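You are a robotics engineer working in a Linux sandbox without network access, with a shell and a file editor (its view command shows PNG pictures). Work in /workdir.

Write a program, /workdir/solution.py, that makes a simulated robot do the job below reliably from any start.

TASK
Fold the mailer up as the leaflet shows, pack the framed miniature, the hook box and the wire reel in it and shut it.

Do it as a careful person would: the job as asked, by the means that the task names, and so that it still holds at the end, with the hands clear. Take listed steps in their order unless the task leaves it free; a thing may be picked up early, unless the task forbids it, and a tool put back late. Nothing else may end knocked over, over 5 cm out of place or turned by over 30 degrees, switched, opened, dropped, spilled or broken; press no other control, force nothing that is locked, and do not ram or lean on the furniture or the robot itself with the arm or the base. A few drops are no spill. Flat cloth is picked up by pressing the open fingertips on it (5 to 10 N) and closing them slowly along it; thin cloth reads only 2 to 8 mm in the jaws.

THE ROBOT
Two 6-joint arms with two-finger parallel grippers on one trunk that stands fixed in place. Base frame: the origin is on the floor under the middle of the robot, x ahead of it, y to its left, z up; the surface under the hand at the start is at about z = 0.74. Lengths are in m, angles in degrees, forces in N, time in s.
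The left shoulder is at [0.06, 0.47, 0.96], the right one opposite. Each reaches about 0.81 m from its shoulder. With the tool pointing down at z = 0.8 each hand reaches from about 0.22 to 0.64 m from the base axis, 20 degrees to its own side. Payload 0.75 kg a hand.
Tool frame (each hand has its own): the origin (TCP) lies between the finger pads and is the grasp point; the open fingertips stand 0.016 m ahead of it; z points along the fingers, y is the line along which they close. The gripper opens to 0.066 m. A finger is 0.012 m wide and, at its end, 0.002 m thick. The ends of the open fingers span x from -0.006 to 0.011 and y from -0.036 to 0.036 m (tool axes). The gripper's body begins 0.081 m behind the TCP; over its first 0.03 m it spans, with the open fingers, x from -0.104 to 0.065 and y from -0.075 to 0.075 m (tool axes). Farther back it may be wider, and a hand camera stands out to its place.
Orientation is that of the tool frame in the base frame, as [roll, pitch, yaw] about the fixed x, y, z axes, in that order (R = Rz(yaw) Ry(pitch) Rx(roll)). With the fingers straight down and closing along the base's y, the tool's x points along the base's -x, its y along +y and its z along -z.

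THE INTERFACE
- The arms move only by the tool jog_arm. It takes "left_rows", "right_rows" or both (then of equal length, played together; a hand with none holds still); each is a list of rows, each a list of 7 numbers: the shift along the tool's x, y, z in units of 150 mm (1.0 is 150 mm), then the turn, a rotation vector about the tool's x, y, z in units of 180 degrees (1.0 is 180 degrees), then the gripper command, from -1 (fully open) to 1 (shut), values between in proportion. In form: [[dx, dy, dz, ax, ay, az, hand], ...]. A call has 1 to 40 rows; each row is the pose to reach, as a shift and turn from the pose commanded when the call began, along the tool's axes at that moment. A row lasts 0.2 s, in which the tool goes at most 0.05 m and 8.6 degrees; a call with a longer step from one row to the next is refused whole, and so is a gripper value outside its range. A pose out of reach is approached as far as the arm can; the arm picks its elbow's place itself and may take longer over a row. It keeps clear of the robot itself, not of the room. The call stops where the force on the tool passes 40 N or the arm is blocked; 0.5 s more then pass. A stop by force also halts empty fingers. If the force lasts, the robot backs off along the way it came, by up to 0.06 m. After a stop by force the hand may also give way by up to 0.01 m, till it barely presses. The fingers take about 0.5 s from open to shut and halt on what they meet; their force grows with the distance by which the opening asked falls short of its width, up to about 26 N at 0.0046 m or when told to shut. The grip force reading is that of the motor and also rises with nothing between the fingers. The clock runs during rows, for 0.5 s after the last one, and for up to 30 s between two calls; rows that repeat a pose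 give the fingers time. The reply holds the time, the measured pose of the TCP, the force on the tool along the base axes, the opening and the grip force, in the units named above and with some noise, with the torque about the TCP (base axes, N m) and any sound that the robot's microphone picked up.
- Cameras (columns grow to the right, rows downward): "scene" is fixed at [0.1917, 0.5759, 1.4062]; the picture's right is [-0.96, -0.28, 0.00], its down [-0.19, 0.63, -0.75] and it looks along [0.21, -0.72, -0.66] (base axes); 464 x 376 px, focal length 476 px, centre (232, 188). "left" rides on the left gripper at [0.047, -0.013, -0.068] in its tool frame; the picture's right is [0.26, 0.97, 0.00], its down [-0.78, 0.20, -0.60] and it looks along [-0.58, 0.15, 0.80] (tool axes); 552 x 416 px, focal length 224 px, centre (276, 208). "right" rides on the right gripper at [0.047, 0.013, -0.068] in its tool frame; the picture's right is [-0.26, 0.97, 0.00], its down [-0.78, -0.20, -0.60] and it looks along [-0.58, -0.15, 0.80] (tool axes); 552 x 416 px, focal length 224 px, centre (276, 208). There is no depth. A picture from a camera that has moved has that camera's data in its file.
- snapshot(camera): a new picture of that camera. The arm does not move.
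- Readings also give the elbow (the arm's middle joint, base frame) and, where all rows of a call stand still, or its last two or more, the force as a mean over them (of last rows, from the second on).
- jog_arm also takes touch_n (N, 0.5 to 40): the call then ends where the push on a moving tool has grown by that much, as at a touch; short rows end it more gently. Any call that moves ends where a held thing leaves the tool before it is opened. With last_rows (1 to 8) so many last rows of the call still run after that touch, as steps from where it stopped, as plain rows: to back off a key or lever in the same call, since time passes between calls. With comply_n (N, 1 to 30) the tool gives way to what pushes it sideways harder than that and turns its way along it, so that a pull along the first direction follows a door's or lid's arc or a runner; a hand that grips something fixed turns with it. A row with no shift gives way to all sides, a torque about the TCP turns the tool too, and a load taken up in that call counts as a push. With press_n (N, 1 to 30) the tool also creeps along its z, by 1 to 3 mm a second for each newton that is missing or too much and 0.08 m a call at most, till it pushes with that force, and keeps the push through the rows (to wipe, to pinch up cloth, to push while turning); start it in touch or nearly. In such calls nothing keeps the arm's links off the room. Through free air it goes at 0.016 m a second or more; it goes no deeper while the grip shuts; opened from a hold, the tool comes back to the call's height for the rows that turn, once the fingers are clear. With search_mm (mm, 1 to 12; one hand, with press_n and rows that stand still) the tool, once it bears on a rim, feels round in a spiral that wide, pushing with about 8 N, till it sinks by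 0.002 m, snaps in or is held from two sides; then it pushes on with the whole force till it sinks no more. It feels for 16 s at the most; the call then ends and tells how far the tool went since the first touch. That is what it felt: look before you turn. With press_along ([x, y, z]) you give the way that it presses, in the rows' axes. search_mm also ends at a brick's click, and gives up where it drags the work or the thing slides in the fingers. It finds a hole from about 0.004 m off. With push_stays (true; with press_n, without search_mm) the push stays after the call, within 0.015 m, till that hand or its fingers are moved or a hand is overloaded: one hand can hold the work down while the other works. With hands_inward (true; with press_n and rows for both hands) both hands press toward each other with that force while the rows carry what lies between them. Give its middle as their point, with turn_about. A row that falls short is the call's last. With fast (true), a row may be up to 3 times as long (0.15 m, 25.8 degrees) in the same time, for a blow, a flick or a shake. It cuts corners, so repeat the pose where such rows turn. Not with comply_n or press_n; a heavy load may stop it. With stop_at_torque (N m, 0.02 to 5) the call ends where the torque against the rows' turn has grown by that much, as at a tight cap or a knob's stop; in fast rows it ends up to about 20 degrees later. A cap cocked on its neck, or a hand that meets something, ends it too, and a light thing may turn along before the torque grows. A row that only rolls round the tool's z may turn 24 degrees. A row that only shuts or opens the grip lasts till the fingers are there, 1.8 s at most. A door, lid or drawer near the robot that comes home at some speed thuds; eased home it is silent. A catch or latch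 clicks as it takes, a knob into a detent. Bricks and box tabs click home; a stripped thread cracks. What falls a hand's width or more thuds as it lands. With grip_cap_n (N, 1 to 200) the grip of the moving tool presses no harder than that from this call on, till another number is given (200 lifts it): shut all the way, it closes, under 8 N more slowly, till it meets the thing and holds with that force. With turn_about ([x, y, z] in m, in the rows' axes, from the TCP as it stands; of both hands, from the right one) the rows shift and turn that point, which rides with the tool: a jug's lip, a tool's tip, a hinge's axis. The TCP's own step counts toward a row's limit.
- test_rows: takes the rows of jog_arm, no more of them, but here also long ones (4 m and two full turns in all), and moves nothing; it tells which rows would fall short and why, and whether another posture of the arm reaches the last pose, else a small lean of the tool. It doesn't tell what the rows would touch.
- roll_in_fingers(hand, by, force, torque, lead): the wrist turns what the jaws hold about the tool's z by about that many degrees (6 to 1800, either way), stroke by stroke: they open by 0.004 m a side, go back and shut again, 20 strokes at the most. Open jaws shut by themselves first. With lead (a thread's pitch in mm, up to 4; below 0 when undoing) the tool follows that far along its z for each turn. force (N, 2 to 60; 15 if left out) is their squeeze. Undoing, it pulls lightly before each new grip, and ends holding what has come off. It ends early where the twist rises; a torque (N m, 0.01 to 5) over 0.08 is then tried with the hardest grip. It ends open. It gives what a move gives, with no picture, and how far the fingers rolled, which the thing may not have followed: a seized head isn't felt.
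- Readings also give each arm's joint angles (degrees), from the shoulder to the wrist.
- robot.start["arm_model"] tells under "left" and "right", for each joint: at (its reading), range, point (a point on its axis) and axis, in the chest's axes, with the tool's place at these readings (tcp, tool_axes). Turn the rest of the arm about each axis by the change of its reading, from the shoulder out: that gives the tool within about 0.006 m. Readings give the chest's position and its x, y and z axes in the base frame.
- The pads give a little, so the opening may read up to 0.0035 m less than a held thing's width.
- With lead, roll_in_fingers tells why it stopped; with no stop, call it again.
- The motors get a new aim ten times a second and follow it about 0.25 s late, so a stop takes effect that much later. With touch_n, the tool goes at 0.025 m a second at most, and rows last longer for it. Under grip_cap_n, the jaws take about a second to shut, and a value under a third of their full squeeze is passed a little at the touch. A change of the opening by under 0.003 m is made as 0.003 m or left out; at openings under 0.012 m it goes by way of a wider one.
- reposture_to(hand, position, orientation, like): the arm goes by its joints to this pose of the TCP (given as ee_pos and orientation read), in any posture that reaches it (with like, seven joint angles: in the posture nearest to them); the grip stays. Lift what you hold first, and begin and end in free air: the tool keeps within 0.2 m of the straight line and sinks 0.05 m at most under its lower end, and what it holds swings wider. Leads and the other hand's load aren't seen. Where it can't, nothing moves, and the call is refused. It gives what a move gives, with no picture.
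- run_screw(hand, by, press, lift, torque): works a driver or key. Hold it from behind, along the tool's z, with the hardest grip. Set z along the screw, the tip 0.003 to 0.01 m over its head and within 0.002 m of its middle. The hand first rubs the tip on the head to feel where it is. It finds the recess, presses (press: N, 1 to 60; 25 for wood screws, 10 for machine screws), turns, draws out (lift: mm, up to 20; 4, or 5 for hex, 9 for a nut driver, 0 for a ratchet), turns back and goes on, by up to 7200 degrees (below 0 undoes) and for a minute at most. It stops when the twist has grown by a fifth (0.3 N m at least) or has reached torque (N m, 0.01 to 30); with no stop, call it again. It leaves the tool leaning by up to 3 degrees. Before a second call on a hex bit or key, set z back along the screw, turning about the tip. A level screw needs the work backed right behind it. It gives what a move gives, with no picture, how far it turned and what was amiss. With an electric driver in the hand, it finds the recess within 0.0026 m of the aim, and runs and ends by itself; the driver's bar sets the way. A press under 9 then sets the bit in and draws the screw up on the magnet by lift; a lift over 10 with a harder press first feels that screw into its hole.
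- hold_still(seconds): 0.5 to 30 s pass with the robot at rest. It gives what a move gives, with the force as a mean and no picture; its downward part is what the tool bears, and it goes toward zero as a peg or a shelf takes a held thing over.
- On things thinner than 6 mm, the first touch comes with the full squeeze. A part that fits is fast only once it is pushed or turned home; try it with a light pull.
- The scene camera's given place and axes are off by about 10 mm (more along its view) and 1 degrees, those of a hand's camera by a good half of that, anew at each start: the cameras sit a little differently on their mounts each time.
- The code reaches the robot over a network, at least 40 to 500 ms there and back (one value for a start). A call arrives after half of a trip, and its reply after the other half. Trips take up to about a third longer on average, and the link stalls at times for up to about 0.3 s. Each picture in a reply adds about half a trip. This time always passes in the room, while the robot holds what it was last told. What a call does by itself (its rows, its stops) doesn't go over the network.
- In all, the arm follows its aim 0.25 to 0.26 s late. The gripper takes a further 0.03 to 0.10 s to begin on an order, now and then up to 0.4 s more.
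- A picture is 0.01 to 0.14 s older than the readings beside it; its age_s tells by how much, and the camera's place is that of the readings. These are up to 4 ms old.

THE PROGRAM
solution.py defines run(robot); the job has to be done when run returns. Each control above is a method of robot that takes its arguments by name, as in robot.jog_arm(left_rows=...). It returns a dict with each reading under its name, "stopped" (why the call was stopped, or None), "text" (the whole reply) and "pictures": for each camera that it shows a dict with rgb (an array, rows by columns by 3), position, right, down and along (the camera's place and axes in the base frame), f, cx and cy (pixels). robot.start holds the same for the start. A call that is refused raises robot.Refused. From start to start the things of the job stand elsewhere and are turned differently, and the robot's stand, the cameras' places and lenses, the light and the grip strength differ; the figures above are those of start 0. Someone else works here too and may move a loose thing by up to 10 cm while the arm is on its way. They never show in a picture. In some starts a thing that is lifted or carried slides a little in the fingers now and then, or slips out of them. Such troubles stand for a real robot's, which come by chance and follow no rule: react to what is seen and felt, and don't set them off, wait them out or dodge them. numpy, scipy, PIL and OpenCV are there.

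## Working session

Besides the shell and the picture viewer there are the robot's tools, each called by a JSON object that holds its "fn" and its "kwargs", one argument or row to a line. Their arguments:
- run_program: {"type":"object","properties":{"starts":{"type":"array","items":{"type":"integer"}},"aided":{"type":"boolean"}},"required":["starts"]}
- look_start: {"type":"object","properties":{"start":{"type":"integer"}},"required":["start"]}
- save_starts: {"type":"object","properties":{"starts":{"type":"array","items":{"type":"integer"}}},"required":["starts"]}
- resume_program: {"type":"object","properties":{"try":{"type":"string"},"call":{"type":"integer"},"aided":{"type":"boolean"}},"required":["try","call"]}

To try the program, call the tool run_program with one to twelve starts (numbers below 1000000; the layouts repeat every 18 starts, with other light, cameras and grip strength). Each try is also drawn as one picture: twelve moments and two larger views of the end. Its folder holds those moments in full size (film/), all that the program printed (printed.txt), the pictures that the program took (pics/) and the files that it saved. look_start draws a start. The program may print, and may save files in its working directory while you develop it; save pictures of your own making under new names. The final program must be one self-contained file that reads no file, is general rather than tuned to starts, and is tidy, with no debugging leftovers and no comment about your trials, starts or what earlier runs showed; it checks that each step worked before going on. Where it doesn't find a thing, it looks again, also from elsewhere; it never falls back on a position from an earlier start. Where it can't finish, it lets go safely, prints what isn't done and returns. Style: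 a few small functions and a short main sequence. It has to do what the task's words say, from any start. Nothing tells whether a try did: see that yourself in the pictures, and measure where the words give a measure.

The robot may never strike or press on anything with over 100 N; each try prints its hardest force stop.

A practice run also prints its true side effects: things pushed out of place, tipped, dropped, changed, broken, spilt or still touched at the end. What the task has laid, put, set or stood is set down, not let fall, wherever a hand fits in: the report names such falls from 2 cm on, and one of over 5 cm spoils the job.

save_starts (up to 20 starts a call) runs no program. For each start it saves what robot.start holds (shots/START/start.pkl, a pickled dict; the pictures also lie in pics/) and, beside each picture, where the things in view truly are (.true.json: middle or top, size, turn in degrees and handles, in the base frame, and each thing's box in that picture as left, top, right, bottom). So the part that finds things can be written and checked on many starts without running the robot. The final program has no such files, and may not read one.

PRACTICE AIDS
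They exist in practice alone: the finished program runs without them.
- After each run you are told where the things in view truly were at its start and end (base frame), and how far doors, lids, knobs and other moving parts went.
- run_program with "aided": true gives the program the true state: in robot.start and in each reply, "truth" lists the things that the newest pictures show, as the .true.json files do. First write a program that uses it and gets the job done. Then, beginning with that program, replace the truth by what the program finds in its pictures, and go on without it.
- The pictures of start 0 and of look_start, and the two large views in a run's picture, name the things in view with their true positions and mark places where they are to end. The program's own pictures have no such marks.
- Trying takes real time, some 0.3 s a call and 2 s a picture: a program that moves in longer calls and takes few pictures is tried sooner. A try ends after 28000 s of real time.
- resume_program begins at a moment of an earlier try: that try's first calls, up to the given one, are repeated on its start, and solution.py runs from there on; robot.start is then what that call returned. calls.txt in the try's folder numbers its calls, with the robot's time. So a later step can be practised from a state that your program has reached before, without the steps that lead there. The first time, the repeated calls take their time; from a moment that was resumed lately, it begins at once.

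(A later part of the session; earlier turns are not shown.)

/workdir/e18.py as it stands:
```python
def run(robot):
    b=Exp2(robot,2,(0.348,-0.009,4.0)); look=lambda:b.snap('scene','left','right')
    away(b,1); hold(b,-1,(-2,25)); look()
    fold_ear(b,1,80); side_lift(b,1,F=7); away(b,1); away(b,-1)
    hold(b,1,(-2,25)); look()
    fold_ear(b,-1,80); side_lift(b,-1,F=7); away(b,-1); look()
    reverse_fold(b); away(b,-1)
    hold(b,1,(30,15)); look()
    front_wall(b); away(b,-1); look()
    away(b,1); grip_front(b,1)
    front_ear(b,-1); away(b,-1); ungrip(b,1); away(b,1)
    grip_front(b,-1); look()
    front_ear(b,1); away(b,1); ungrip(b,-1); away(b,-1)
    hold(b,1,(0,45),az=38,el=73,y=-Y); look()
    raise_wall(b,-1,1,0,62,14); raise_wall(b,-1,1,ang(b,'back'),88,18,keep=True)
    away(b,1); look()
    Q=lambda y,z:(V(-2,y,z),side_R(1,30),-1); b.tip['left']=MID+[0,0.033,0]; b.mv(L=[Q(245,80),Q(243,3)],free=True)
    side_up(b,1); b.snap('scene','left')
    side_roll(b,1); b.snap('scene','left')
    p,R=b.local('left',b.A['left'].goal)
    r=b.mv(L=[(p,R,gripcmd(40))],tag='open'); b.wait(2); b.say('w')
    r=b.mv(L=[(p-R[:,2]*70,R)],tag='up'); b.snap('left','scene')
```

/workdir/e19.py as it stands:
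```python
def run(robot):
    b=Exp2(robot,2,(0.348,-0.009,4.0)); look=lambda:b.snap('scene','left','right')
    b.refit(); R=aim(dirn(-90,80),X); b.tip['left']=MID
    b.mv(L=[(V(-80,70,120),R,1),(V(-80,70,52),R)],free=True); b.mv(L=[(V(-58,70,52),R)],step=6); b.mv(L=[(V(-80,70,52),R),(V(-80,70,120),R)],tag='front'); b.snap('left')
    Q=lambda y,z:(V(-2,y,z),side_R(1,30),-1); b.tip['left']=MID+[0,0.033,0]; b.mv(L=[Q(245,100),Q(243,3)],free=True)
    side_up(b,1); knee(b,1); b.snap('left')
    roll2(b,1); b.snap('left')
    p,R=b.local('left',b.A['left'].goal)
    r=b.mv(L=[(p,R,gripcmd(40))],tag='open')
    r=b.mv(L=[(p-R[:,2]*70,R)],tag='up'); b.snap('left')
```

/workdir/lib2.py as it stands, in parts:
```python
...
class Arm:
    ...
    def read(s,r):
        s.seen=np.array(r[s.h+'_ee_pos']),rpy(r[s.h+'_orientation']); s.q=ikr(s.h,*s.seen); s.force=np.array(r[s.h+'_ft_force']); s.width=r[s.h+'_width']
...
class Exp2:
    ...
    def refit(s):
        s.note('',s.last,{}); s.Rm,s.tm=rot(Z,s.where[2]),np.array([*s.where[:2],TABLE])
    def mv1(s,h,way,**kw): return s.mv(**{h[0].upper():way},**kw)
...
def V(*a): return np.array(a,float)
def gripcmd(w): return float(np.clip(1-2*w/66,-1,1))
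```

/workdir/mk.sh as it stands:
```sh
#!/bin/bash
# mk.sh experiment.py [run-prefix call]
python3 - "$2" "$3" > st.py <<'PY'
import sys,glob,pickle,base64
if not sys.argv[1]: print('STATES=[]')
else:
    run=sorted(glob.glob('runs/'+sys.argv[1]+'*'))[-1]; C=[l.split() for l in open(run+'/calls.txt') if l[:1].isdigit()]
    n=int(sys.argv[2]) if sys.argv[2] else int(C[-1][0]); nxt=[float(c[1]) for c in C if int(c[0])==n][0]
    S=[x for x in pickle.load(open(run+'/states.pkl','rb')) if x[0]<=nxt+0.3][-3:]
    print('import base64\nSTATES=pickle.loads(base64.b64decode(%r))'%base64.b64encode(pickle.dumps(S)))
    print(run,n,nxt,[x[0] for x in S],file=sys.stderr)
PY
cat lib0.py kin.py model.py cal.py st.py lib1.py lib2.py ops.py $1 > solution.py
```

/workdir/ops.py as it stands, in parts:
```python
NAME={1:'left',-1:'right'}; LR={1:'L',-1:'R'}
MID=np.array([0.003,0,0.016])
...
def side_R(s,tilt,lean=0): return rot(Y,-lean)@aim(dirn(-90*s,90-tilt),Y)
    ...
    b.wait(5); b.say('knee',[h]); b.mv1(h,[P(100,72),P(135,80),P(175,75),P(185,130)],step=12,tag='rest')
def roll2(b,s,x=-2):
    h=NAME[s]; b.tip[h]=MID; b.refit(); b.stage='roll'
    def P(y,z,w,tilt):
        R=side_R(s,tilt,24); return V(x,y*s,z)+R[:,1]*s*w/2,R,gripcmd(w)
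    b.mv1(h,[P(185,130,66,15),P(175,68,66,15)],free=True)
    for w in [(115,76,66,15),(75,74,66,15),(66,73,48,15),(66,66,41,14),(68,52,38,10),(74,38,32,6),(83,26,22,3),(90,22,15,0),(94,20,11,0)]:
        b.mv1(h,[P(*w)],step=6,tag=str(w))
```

{"fn": "resume_program", "kwargs": {
  "try": "runs/039_start2",
  "call": 126,
  "aided": true
}}

```text
start 2: the program ran to its end; ended at 518 s after 27 calls; force stops 2, the hardest at 49 N; side effects: mailer right back ear is still touched; picture: runs/044_start2/film.png
truly, at the start (base frame, m): mailer middle [0.348, -0.009, 0.741], turned -86.0 degrees; framed miniature middle [0.528, 0.241, 0.748], turned 60.0 degrees; mailer inside top [0.352, -0.008, 0.743], turned -86.0 degrees; hook box middle [0.414, -0.351, 0.748], turned -44.0 degrees; wire reel middle [0.52, -0.318, 0.748], turned -110.0 degrees; mailer right inner wall middle [0.363, -0.212, 0.741], turned to 0.0 degrees (shut 90.0, open 0.0); mailer right wall top middle [0.36, -0.178, 0.741], turned to 0.0 degrees (shut 90.0, open 0.0); mailer right outer wall middle [0.358, -0.143, 0.741], turned to -0.0 degrees (shut 90.0, open 0.0); mailer right back ear middle [0.441, -0.126, 0.741], turned to 0.0 degrees (shut 90.0, open 0.0); mailer right front ear middle [0.273, -0.138, 0.741], turned to -0.0 degrees (shut 90.0, open 0.0); mailer left outer wall middle [0.339, 0.126, 0.741], turned to -0.0 degrees (shut 90.0, open 0.0); mailer left back ear middle [0.423, 0.121, 0.741], turned to 0.0 degrees (shut 90.0, open 0.0); mailer right lid wing middle [0.525, -0.112, 0.741], turned to 0.0 degrees (shut 90.0, open 0.0); mailer left wall top middle [0.336, 0.161, 0.741], turned to 0.0 degrees (shut 90.0, open 0.0); mailer back wall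 middle [0.434, -0.003, 0.741], turned to -0.0 degrees (shut 90.0, open 0.0); mailer left front ear middle [0.255, 0.109, 0.741], turned to -0.0 degrees (shut 90.0, open 0.0)
truly, at the end (base frame, m): mailer middle [0.367, -0.015, 0.741], turned -84.0 degrees; framed miniature middle [0.528, 0.241, 0.748], turned 60.0 degrees; hook box middle [0.414, -0.351, 0.748], turned -44.0 degrees; wire reel middle [0.52, -0.318, 0.748], turned -110.0 degrees; mailer right back ear middle [0.408, -0.111, 0.773], turned to 92.1 degrees (shut 90.0, open 0.0); mailer right front ear middle [0.345, -0.118, 0.773], turned to 89.2 degrees (shut 90.0, open 0.0); mailer right outer wall middle [0.38, -0.15, 0.742], turned to 0.1 degrees (shut 90.0, open 0.0); mailer right lid wing middle [0.438, -0.124, 0.857], turned to 0.0 degrees (shut 90.0, open 0.0); mailer left inner wall middle [0.355, 0.1, 0.817], turned to 39.9 degrees (shut 90.0, open 0.0); mailer right wall top middle [0.384, -0.184, 0.742], turned to 5.1 degrees (shut 90.0, open 0.0); mailer left lid wing middle [0.415, 0.105, 0.857], turned to 0.1 degrees (shut 90.0, open 0.0); mailer back wall middle [0.422, -0.01, 0.773], turned to 87.1 degrees (shut 90.0, open 0.0); mailer left wall top middle [0.353, 0.125, 0.795], turned to 50.9 degrees (shut 90.0, open 0.0); mailer right inner wall middle [0.387, -0.216, 0.755], turned to 18.8 degrees (shut 90.0, open 0.0); mailer left front ear middle [0.325, 0.08, 0.773], turned to 91.3 degrees (shut 90.0, open 0.0); mailer lid middle [0.426, -0.01, 0.857], turned to 0.1 degrees (shut 90.0, open 0.0)
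truly, parts that move: mailer right inner wall turns from 90 (shut) to 0 (open) degrees: 0 at the start, 0 to 18.8 on the way, 18.8 at the end; mailer right wall top turns from 90 (shut) to 0 (open) degrees: 0 at the start, 0 to 5.1 on the way, 5.1 at the end; mailer right outer wall turns from 90 (shut) to 0 (open) degrees: -0 at the start, -0 to 0.1 on the way, 0.1 at the end; mailer right back ear turns from 90 (shut) to 0 (open) degrees: 0 at the start, 0 to 92.4 on the way, 92.1 at the end; mailer right front ear turns from 90 (shut) to 0 (open) degrees: -0 at the start, -0 to 89.3 on the way, 89.2 at the end; mailer left outer wall turns from 90 (shut) to 0 (open) degrees: -0 at the start, -0 to 90.9 on the way, 80 at the end; mailer left back ear turns from 90 (shut) to 0 (open) degrees: 0 at the start, 0 to 106.4 on the way, 93.4 at the end; mailer right lid wing turns from 90 (shut) to 0 (open) degrees: 0 at the start, 0 to 0 on the way, 0 at the end
front L[-80.7,68.5,121.5] e[-1,-2,1] F[2,-1,-3] w0 front=87 back=88 fearL=91 topR=5 innerR=19 fearR=89 bearR=89 M[3,-1,1] -2 t0
   snap  M[3,-1,1] -2 t0
up L[-0.2,80.8,83.8] e[2,-1,2] F[-1,4,2] w66 outerL=81 topL=12 innerL=71
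rest L[-1.9,179.6,141.2] e[0,0,1] F[1,-1,-3] w66 topL=4 innerL=39
press L[-1.1,93.8,66.0] e[1,-5,-1] F[5,2,15] w0 outerL=90 topL=84 bearL=94
knee L[-1.4,93.6,65.5] e[1,-5,-1] F[5,1,15] w0 topL=89
rest L[-1.7,184.0,130.8] e[0,-1,1] F[0,-1,-3] w0 topL=51 M[-1,0,1] 1 t0
   snap  M[-1,0,1] 1 t0
(115, 76, 66, 15) L[1.5,146.6,69.4] e[0,0,1] F[-1,4,2] w66 outerL=59
(75, 74, 66, 15) L[2.1,107.1,67.4] e[1,0,1] F[-2,4,4] w66 outerL=69 topL=59 innerL=44
(66, 73, 48, 15) L[1.6,86.9,71.4] e[1,-2,4] F[-2,5,5] w48 outerL=85 topL=51 innerL=40
(66, 66, 41, 14) L[2.8,83.5,70.7] e[3,-2,9] F[-6,11,15] w42 outerL=90 fearL=93
(68, 52, 38, 10) L[10.2,83.5,69.0] e[11,-3,20] F[-4,12,24] w38  M[0,-2,1] 0 t0
(74, 38, 32, 6) L[11.3,83.2,67.6] e[13,-7,31] F[-8,18,33] w34 topL=53 fearL=104 bearL=106 bearR=90 M[1,-3,1] 0 t0
   ! stopped in row 3 (left hand): the force on the tool passed its limit at 40 N (the readings are from after the stop); the commanded pose is now the measured one
(83, 26, 22, 3) L[14.4,84.2,67.5] e[0,0,0] F[0,-1,4] w22 topL=58 innerL=41 fearL=102 bearL=105 bearR=92 M[3,-8,2] 0 t0
(90, 22, 15, 0) L[15.4,83.8,65.7] e[17,-14,44] F[-6,15,34] w17 topL=64 innerL=45 bearL=106 M[4,-11,1] 1 t0
   ! stopped in row 1 (left hand): the force on the tool passed its limit at 49 N (the readings are from after the stop); the commanded pose is now the measured one
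(94, 20, 11, 0) L[16.7,84.7,66.5] e[0,0,0] F[-2,3,6] w12 topL=68 innerL=50 bearR=92 M[6,-13,2] 1 t0
   snap fearL=101 bearL=105 M[6,-14,1] 1 t0
open L[16.9,84.6,66.9] e[0,0,0] F[-1,2,0] w40 outerL=80 topL=61 innerL=44 fearL=91 bearL=93 M[6,-14,1] 1 t0
up L[-14.6,84.7,135.5] e[1,-4,7] F[2,-5,-1] w40 topL=51 innerL=40 M[6,-13,1] 1 t0
   snap  M[6,-13,1] 1 t0
```

```bash
cd /workdir && python3 - <<'EOF'
s=open('ops.py').read()
a=s.index('def roll2')
s=s[:a]+'''def roll2(b,s,x=-2):
    h=NAME[s]; b.tip[h]=MID; b.refit(); b.stage='roll'
    def P(y,z,w,tilt):
        R=side_R(s,tilt,24); return V(x,y*s,z)-R[:,1]*s*w/2,R,gripcmd(w)
    b.mv1(h,[P(240,110,66,20),P(235,46,66,20)],free=True)
    for w in [(177,54,66,20),(137,50,66,20),(120,50,56,20),(104,51,46,20),(104,43,38,14),(104,34,31,6),(105,25,22,3),(105,22,15,0),(105,20,11,0)]:
        b.mv1(h,[P(*w)],step=6,tag=str(w))
'''
open('ops.py','w').write(s)
EOF
./mk.sh e19.py 039 126
```

```text
runs/039_start2 126 433.1 [430.0, 433.1, 433.1]
```

{"fn": "resume_program", "kwargs": {
  "try": "runs/039_start2",
  "call": 126,
  "aided": true
}}

```text
start 2: the program ran to its end; ended at 518 s after 27 calls; force stops 0; side effects: mailer right back ear is still touched; mailer left inner is still touched; picture: runs/045_start2/film.png
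truly, at the start (base frame, m): mailer middle [0.348, -0.009, 0.741], turned -86.0 degrees; framed miniature middle [0.528, 0.241, 0.748], turned 60.0 degrees; mailer inside top [0.352, -0.008, 0.743], turned -86.0 degrees; hook box middle [0.414, -0.351, 0.748], turned -44.0 degrees; wire reel middle [0.52, -0.318, 0.748], turned -110.0 degrees; mailer right inner wall middle [0.363, -0.212, 0.741], turned to 0.0 degrees (shut 90.0, open 0.0); mailer right wall top middle [0.36, -0.178, 0.741], turned to 0.0 degrees (shut 90.0, open 0.0); mailer right outer wall middle [0.358, -0.143, 0.741], turned to -0.0 degrees (shut 90.0, open 0.0); mailer right back ear middle [0.441, -0.126, 0.741], turned to 0.0 degrees (shut 90.0, open 0.0); mailer right front ear middle [0.273, -0.138, 0.741], turned to -0.0 degrees (shut 90.0, open 0.0); mailer left outer wall middle [0.339, 0.126, 0.741], turned to -0.0 degrees (shut 90.0, open 0.0); mailer left back ear middle [0.423, 0.121, 0.741], turned to 0.0 degrees (shut 90.0, open 0.0); mailer right lid wing middle [0.525, -0.112, 0.741], turned to 0.0 degrees (shut 90.0, open 0.0); mailer left wall top middle [0.336, 0.161, 0.741], turned to 0.0 degrees (shut 90.0, open 0.0); mailer back wall middle [0.434, -0.003, 0.741], turned to -0.0 degrees (shut 90.0, open 0.0); mailer left front ear middle [0.255, 0.109, 0.741], turned to -0.0 degrees (shut 90.0, open 0.0)
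truly, at the end (base frame, m): mailer middle [0.358, -0.004, 0.741], turned -84.0 degrees; framed miniature middle [0.528, 0.241, 0.748], turned 60.0 degrees; mailer inside top [0.362, -0.004, 0.743], turned -84.0 degrees; hook box middle [0.414, -0.351, 0.748], turned -44.0 degrees; wire reel middle [0.52, -0.318, 0.748], turned -110.0 degrees; mailer right back ear middle [0.4, -0.1, 0.773], turned to 90.0 degrees (shut 90.0, open 0.0); mailer left inner wall middle [0.347, 0.1, 0.811], turned to 45.0 degrees (shut 90.0, open 0.0); mailer right front ear middle [0.337, -0.107, 0.773], turned to 89.2 degrees (shut 90.0, open 0.0); mailer left wall top middle [0.344, 0.13, 0.798], turned to 57.7 degrees (shut 90.0, open 0.0); mailer right outer wall middle [0.372, -0.139, 0.742], turned to 0.2 degrees (shut 90.0, open 0.0); mailer left front ear middle [0.316, 0.092, 0.773], turned to 88.4 degrees (shut 90.0, open 0.0); mailer right lid wing middle [0.429, -0.113, 0.857], turned to 0.0 degrees (shut 90.0, open 0.0); mailer left outer wall middle [0.345, 0.115, 0.768], turned to 57.6 degrees (shut 90.0, open 0.0); mailer right wall top middle [0.376, -0.173, 0.742], turned to 5.1 degrees (shut 90.0, open 0.0); mailer left lid wing middle [0.404, 0.116, 0.857], turned to 0.1 degrees (shut 90.0, open 0.0); mailer left back ear middle [0.379, 0.099, 0.773], turned to 88.7 degrees (shut 90.0, open 0.0)
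truly, parts that move: mailer right inner wall turns from 90 (shut) to 0 (open) degrees: 0 at the start, 0 to 18.8 on the way, 18.8 at the end; mailer right wall top turns from 90 (shut) to 0 (open) degrees: 0 at the start, 0 to 5.1 on the way, 5.1 at the end; mailer right outer wall turns from 90 (shut) to 0 (open) degrees: -0 at the start, -0 to 0.2 on the way, 0.2 at the end; mailer right back ear turns from 90 (shut) to 0 (open) degrees: 0 at the start, 0 to 90.8 on the way, 90 at the end; mailer right front ear turns from 90 (shut) to 0 (open) degrees: -0 at the start, -0 to 89.3 on the way, 89.2 at the end; mailer left outer wall turns from 90 (shut) to 0 (open) degrees: -0 at the start, -0 to 90.4 on the way, 57.6 at the end; mailer left back ear turns from 90 (shut) to 0 (open) degrees: 0 at the start, 0 to 93.6 on the way, 88.7 at the end; mailer right lid wing turns from 90 (shut) to 0 (open) degrees: 0 at the start, 0 to 0 on the way, 0 at the end
front L[-80.7,68.5,121.5] e[-1,-2,1] F[2,-1,-3] w0 front=87 back=88 fearL=91 topR=5 innerR=19 fearR=89 bearR=89 M[3,-1,1] -2 t0
   snap  M[3,-1,1] -2 t0
up L[-0.2,80.8,84.1] e[2,-1,2] F[-1,5,2] w66 outerL=81 topL=12 innerL=70
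rest L[-2.8,179.0,141.3] e[-1,-1,1] F[0,0,-3] w66 topL=4 innerL=39
press L[-1.2,93.9,66.0] e[1,-5,-1] F[5,0,14] w0 outerL=90 topL=84 fearL=92 bearL=94
knee L[-1.5,94.2,65.6] e[0,-5,-1] F[5,2,13] w0 topL=90 fearL=91
rest L[-1.8,184.4,131.0] e[0,-1,1] F[0,0,-3] w0 topL=51 M[-1,0,1] 1 t0
   snap  M[-1,0,1] 1 t0
LIMIT left [ -47.   12.  137.   83.    3. -130.]
LIMIT left [ -52.   15.  129.   51.    7. -102.]
(177, 54, 66, 20) L[-8.1,146.2,64.8] e[-2,0,0] F[-1,4,2] w66 outerL=61 topL=53
(137, 50, 66, 20) L[-7.0,105.9,60.7] e[0,0,0] F[0,4,2] w66 outerL=72 topL=62 innerL=45
(120, 50, 56, 20) L[-6.1,94.2,58.5] e[0,1,0] F[-2,4,1] w56 outerL=74 topL=63 innerL=46
(104, 51, 46, 20) L[-5.2,83.5,58.7] e[0,1,1] F[-1,5,3] w46 outerL=90 topL=56 innerL=43
(104, 43, 38, 14) L[-3.1,85.4,47.8] e[1,0,1] F[-1,5,1] w38 outerL=87 topL=71 innerL=53 bearR=90 M[1,-4,1] 0 t0
(104, 34, 31, 6) L[-2.6,87.4,37.2] e[0,-1,2] F[0,4,3] w32 topL=84 innerL=61 fearL=90 bearL=90 M[1,-5,1] 1 t0
(105, 25, 22, 3) L[-1.8,90.1,31.1] e[0,-4,6] F[-2,4,6] w21 outerL=90 topL=92 innerL=69 M[1,-5,1] 1 t0
(105, 22, 15, 0) L[-1.5,91.0,30.1] e[1,-6,8] F[-3,5,9] w19 topL=90 innerL=74 M[1,-5,1] 1 t0
(105, 20, 11, 0) L[-1.5,91.2,29.9] e[1,-8,10] F[-2,-1,16] w18 topL=88 innerL=76 M[1,-5,1] 1 t0
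   snap  M[1,-5,1] 1 t0
open L[-3.4,96.9,20.7] e[-1,-3,1] F[0,-1,4] w41 outerL=89 topL=91 innerL=71 M[1,-5,1] 1 t0
up L[-31.6,99.9,84.0] e[-1,0,0] F[1,-5,-2] w40 outerL=58 topL=58 innerL=45 fearL=88 bearL=89 M[-2,-1,1] 1 t0
   snap  M[-2,-1,1] 1 t0
```

```bash
cd /workdir && python3 - <<'EOF'
s=open('ops.py').read()
s=s.replace("(104,43,38,14),(104,34,31,6),(105,25,22,3),(105,22,15,0),(105,20,11,0)]","(104,43,40,14),(104,32,36,6),(105,18,34,0),(105,19,26,0),(105,21,18,0),(105,22,12,0),(105,22,4,0),(105,22,11,0),(105,17,11,0)]")
open('ops.py','w').write(s)
EOF
./mk.sh e19.py 039 126
```

```text
runs/039_start2 126 433.1 [430.0, 433.1, 433.1]
```

{"fn": "resume_program", "kwargs": {
  "try": "runs/039_start2",
  "call": 126,
  "aided": true
}}

```text
start 2: the program ran to its end; ended at 527 s after 33 calls; force stops 0; side effects: mailer right back ear is still touched; picture: runs/046_start2/film.png
truly, at the start (base frame, m): mailer middle [0.348, -0.009, 0.741], turned -86.0 degrees; framed miniature middle [0.528, 0.241, 0.748], turned 60.0 degrees; mailer inside top [0.352, -0.008, 0.743], turned -86.0 degrees; hook box middle [0.414, -0.351, 0.748], turned -44.0 degrees; wire reel middle [0.52, -0.318, 0.748], turned -110.0 degrees; mailer right inner wall middle [0.363, -0.212, 0.741], turned to 0.0 degrees (shut 90.0, open 0.0); mailer right wall top middle [0.36, -0.178, 0.741], turned to 0.0 degrees (shut 90.0, open 0.0); mailer right outer wall middle [0.358, -0.143, 0.741], turned to -0.0 degrees (shut 90.0, open 0.0); mailer right back ear middle [0.441, -0.126, 0.741], turned to 0.0 degrees (shut 90.0, open 0.0); mailer right front ear middle [0.273, -0.138, 0.741], turned to -0.0 degrees (shut 90.0, open 0.0); mailer left outer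 wall middle [0.339, 0.126, 0.741], turned to -0.0 degrees (shut 90.0, open 0.0); mailer left back ear middle [0.423, 0.121, 0.741], turned to 0.0 degrees (shut 90.0, open 0.0); mailer right lid wing middle [0.525, -0.112, 0.741], turned to 0.0 degrees (shut 90.0, open 0.0); mailer left wall top middle [0.336, 0.161, 0.741], turned to 0.0 degrees (shut 90.0, open 0.0); mailer back wall middle [0.434, -0.003, 0.741], turned to -0.0 degrees (shut 90.0, open 0.0); mailer left front ear middle [0.255, 0.109, 0.741], turned to -0.0 degrees (shut 90.0, open 0.0)
truly, at the end (base frame, m): mailer middle [0.363, -0.008, 0.742], turned -85.0 degrees; framed miniature middle [0.528, 0.241, 0.748], turned 60.0 degrees; mailer inside top [0.367, -0.008, 0.743], turned -85.0 degrees; hook box middle [0.414, -0.351, 0.748], turned -44.0 degrees; wire reel middle [0.52, -0.318, 0.748], turned -110.0 degrees; mailer right back ear middle [0.404, -0.105, 0.774], turned to 90.4 degrees (shut 90.0, open 0.0); mailer left inner wall middle [0.352, 0.102, 0.805], turned to 62.7 degrees (shut 90.0, open 0.0); mailer right front ear middle [0.34, -0.111, 0.773], turned to 89.1 degrees (shut 90.0, open 0.0); mailer right outer wall middle [0.376, -0.143, 0.742], turned to 0.5 degrees (shut 90.0, open 0.0); mailer left wall top middle [0.349, 0.133, 0.795], turned to 52.5 degrees (shut 90.0, open 0.0); mailer left front ear middle [0.321, 0.089, 0.773], turned to 88.1 degrees (shut 90.0, open 0.0); mailer right lid wing middle [0.435, -0.117, 0.857], turned to 0.0 degrees (shut 90.0, open 0.0); mailer left outer wall middle [0.351, 0.114, 0.767], turned to 51.5 degrees (shut 90.0, open 0.0); mailer right wall top middle [0.379, -0.177, 0.743], turned to 5.1 degrees (shut 90.0, open 0.0);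 mailer left lid wing middle [0.413, 0.112, 0.857], turned to 0.1 degrees (shut 90.0, open 0.0); mailer left back ear middle [0.385, 0.095, 0.774], turned to 88.3 degrees (shut 90.0, open 0.0)
truly, parts that move: mailer right inner wall turns from 90 (shut) to 0 (open) degrees: 0 at the start, 0 to 18.8 on the way, 18.8 at the end; mailer right wall top turns from 90 (shut) to 0 (open) degrees: 0 at the start, 0 to 5.1 on the way, 5.1 at the end; mailer right outer wall turns from 90 (shut) to 0 (open) degrees: -0 at the start, -0 to 0.7 on the way, 0.5 at the end; mailer right back ear turns from 90 (shut) to 0 (open) degrees: 0 at the start, 0 to 90.6 on the way, 90.4 at the end; mailer right front ear turns from 90 (shut) to 0 (open) degrees: -0 at the start, -0 to 89.3 on the way, 89.1 at the end; mailer left outer wall turns from 90 (shut) to 0 (open) degrees: -0 at the start, -0 to 90.4 on the way, 51.5 at the end; mailer left back ear turns from 90 (shut) to 0 (open) degrees: 0 at the start, 0 to 93.2 on the way, 88.3 at the end; mailer right lid wing turns from 90 (shut) to 0 (open) degrees: 0 at the start, 0 to 0 on the way, 0 at the end
front L[-81.0,68.5,121.7] e[-1,-1,2] F[2,-1,-3] w0 front=87 back=88 fearL=91 topR=5 innerR=19 fearR=89 bearR=89 M[3,-1,1] -2 t0
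   snap  M[3,-1,1] -2 t0
up L[-0.1,81.1,83.7] e[2,-1,2] F[-2,5,2] w66 outerL=81 topL=12 innerL=71
rest L[-2.2,179.4,140.3] e[0,-1,0] F[1,-1,-4] w66 topL=4 innerL=40
press L[-0.6,93.8,66.4] e[1,-5,0] F[6,0,14] w0 outerL=90 topL=82 bearL=93
knee L[-1.4,94.1,65.4] e[1,-5,-1] F[6,0,14] w0 topL=91
rest L[-1.2,184.1,130.5] e[1,-1,0] F[0,-1,-4] w0 topL=52 M[-1,0,1] 1 t0
   snap  M[-1,0,1] 1 t0
LIMIT left [ -47.   12.  137.   83.    3. -130.]
LIMIT left [ -52.   15.  129.   51.    7. -102.]
(177, 54, 66, 20) L[-6.9,146.0,65.0] e[0,0,1] F[-2,4,2] w66 outerL=59 topL=55
(137, 50, 66, 20) L[-6.2,106.1,61.4] e[0,0,1] F[-1,4,1] w66 outerL=70 topL=62 innerL=45
(120, 50, 56, 20) L[-5.6,94.2,58.7] e[0,0,0] F[-2,4,1] w56 outerL=74 innerL=46
(104, 51, 46, 20) L[-4.6,83.4,58.6] e[1,1,0] F[-1,6,3] w46 outerL=90 topL=56 innerL=43
(104, 43, 40, 14) L[-2.9,85.5,48.2] e[1,1,1] F[-1,5,1] w40 outerL=86 topL=70 innerL=52 bearR=90 M[1,-4,1] 0 t0
(104, 32, 36, 6) L[-2.3,84.7,35.6] e[0,-1,2] F[-1,5,3] w34 outerL=90 topL=83 innerL=58 M[1,-4,1] 1 t0
(105, 18, 34, 0) L[-3.0,85.7,20.2] e[-1,-2,2] F[-2,3,3] w34 outerL=88 topL=87 innerL=66 fearL=89 bearL=89 M[1,-4,1] 1 t0
(105, 19, 26, 0) L[-3.0,89.7,19.4] e[-1,-2,0] F[2,-6,-4] w25 topL=92 innerL=71 M[1,-5,1] 1 t0
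   ! stopped in row 1 (left hand): the held thing left the tool; the commanded pose is now the measured one
(105, 21, 18, 0) L[-0.0,94.4,27.0] e[2,-2,6] F[0,-2,1] w18 topL=74 innerL=94 bearR=89 M[3,-3,2] 0 t0
   ! stopped in row 1 (left hand): the held thing left the tool; the commanded pose is now the measured one
(105, 22, 12, 0) L[0.4,96.3,30.2] e[2,-3,8] F[0,-3,-4] w12 back=86 outerL=90 topL=69 innerL=109 M[4,-5,1] 0 t0
(105, 22, 4, 0) L[-0.6,98.2,30.5] e[1,-5,9] F[2,-5,0] w9  M[2,-3,2] -1 t0
(105, 22, 11, 0) L[0.1,96.3,31.3] e[2,-3,9] F[-2,4,2] w12 innerL=107 M[3,-4,2] 0 t0
(105, 17, 11, 0) L[0.7,94.2,29.4] e[3,-5,12] F[-1,5,6] w12 bearR=90 M[3,-6,2] 0 t0
   snap  M[3,-6,2] 0 t0
open L[0.4,93.0,27.4] e[2,-6,10] F[-2,4,2] w40 outerL=88 topL=68 innerL=89 M[3,-6,2] 0 t0
up L[-29.0,96.4,89.4] e[1,-3,8] F[2,-5,-3] w40 outerL=52 topL=52 innerL=63 fearL=88 bearL=88 M[3,-5,2] 0 t0
   snap  M[3,-5,2] 0 t0
```

```bash
cd /workdir; ls; cat mk.sh; wc -l lib0.py kin.py model.py cal.py lib1.py lib2.py ops.py e18.py e19.py clr.py
```

```text
an1.py
an2.py
an3.py
an4.py
an5.py
cal.pkl
cal.py
calib0.py
calib1.py
calib2.py
calib3.py
chk.py
clr.py
e1.py
e10.py
e11.py
e12.py
e13.py
e14.py
e15.py
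e16.py
e17.py
e18.py
e19.py
e2.py
e3.py
e4.py
e5.py
e6.py
e7.py
e8.py
e9.py
kin.py
lib0.py
lib1.py
lib2.py
mk.sh
model.py
mont.py
ops.py
pics
plot.py
runs
shots
solution.py
st.py
start0
t1.py
t2.py
t3.py
tips.py
v
vis.py
#!/bin/bash
# mk.sh experiment.py [run-prefix call]
python3 - "$2" "$3" > st.py <<'PY'
import sys,glob,pickle,base64
if not sys.argv[1]: print('STATES=[]')
else:
    run=sorted(glob.glob('runs/'+sys.argv[1]+'*'))[-1]; C=[l.split() for l in open(run+'/calls.txt') if l[:1].isdigit()]
    n=int(sys.argv[2]) if sys.argv[2] else int(C[-1][0]); nxt=[float(c[1]) for c in C if int(c[0])==n][0]
    S=[x for x in pickle.load(open(run+'/states.pkl','rb')) if x[0]<=nxt+0.3][-3:]
    print('import base64\nSTATES=pickle.loads(base64.b64decode(%r))'%base64.b64encode(pickle.dumps(S)))
    print(run,n,nxt,[x[0] for x in S],file=sys.stderr)
PY
cat lib0.py kin.py model.py cal.py st.py lib1.py lib2.py ops.py $1 > solution.py
   49 lib0.py
   25 kin.py
   32 model.py
    6 cal.py
   53 lib1.py
  117 lib2.py
  118 ops.py
   22 e18.py
   10 e19.py
   85 clr.py
  517 total
```

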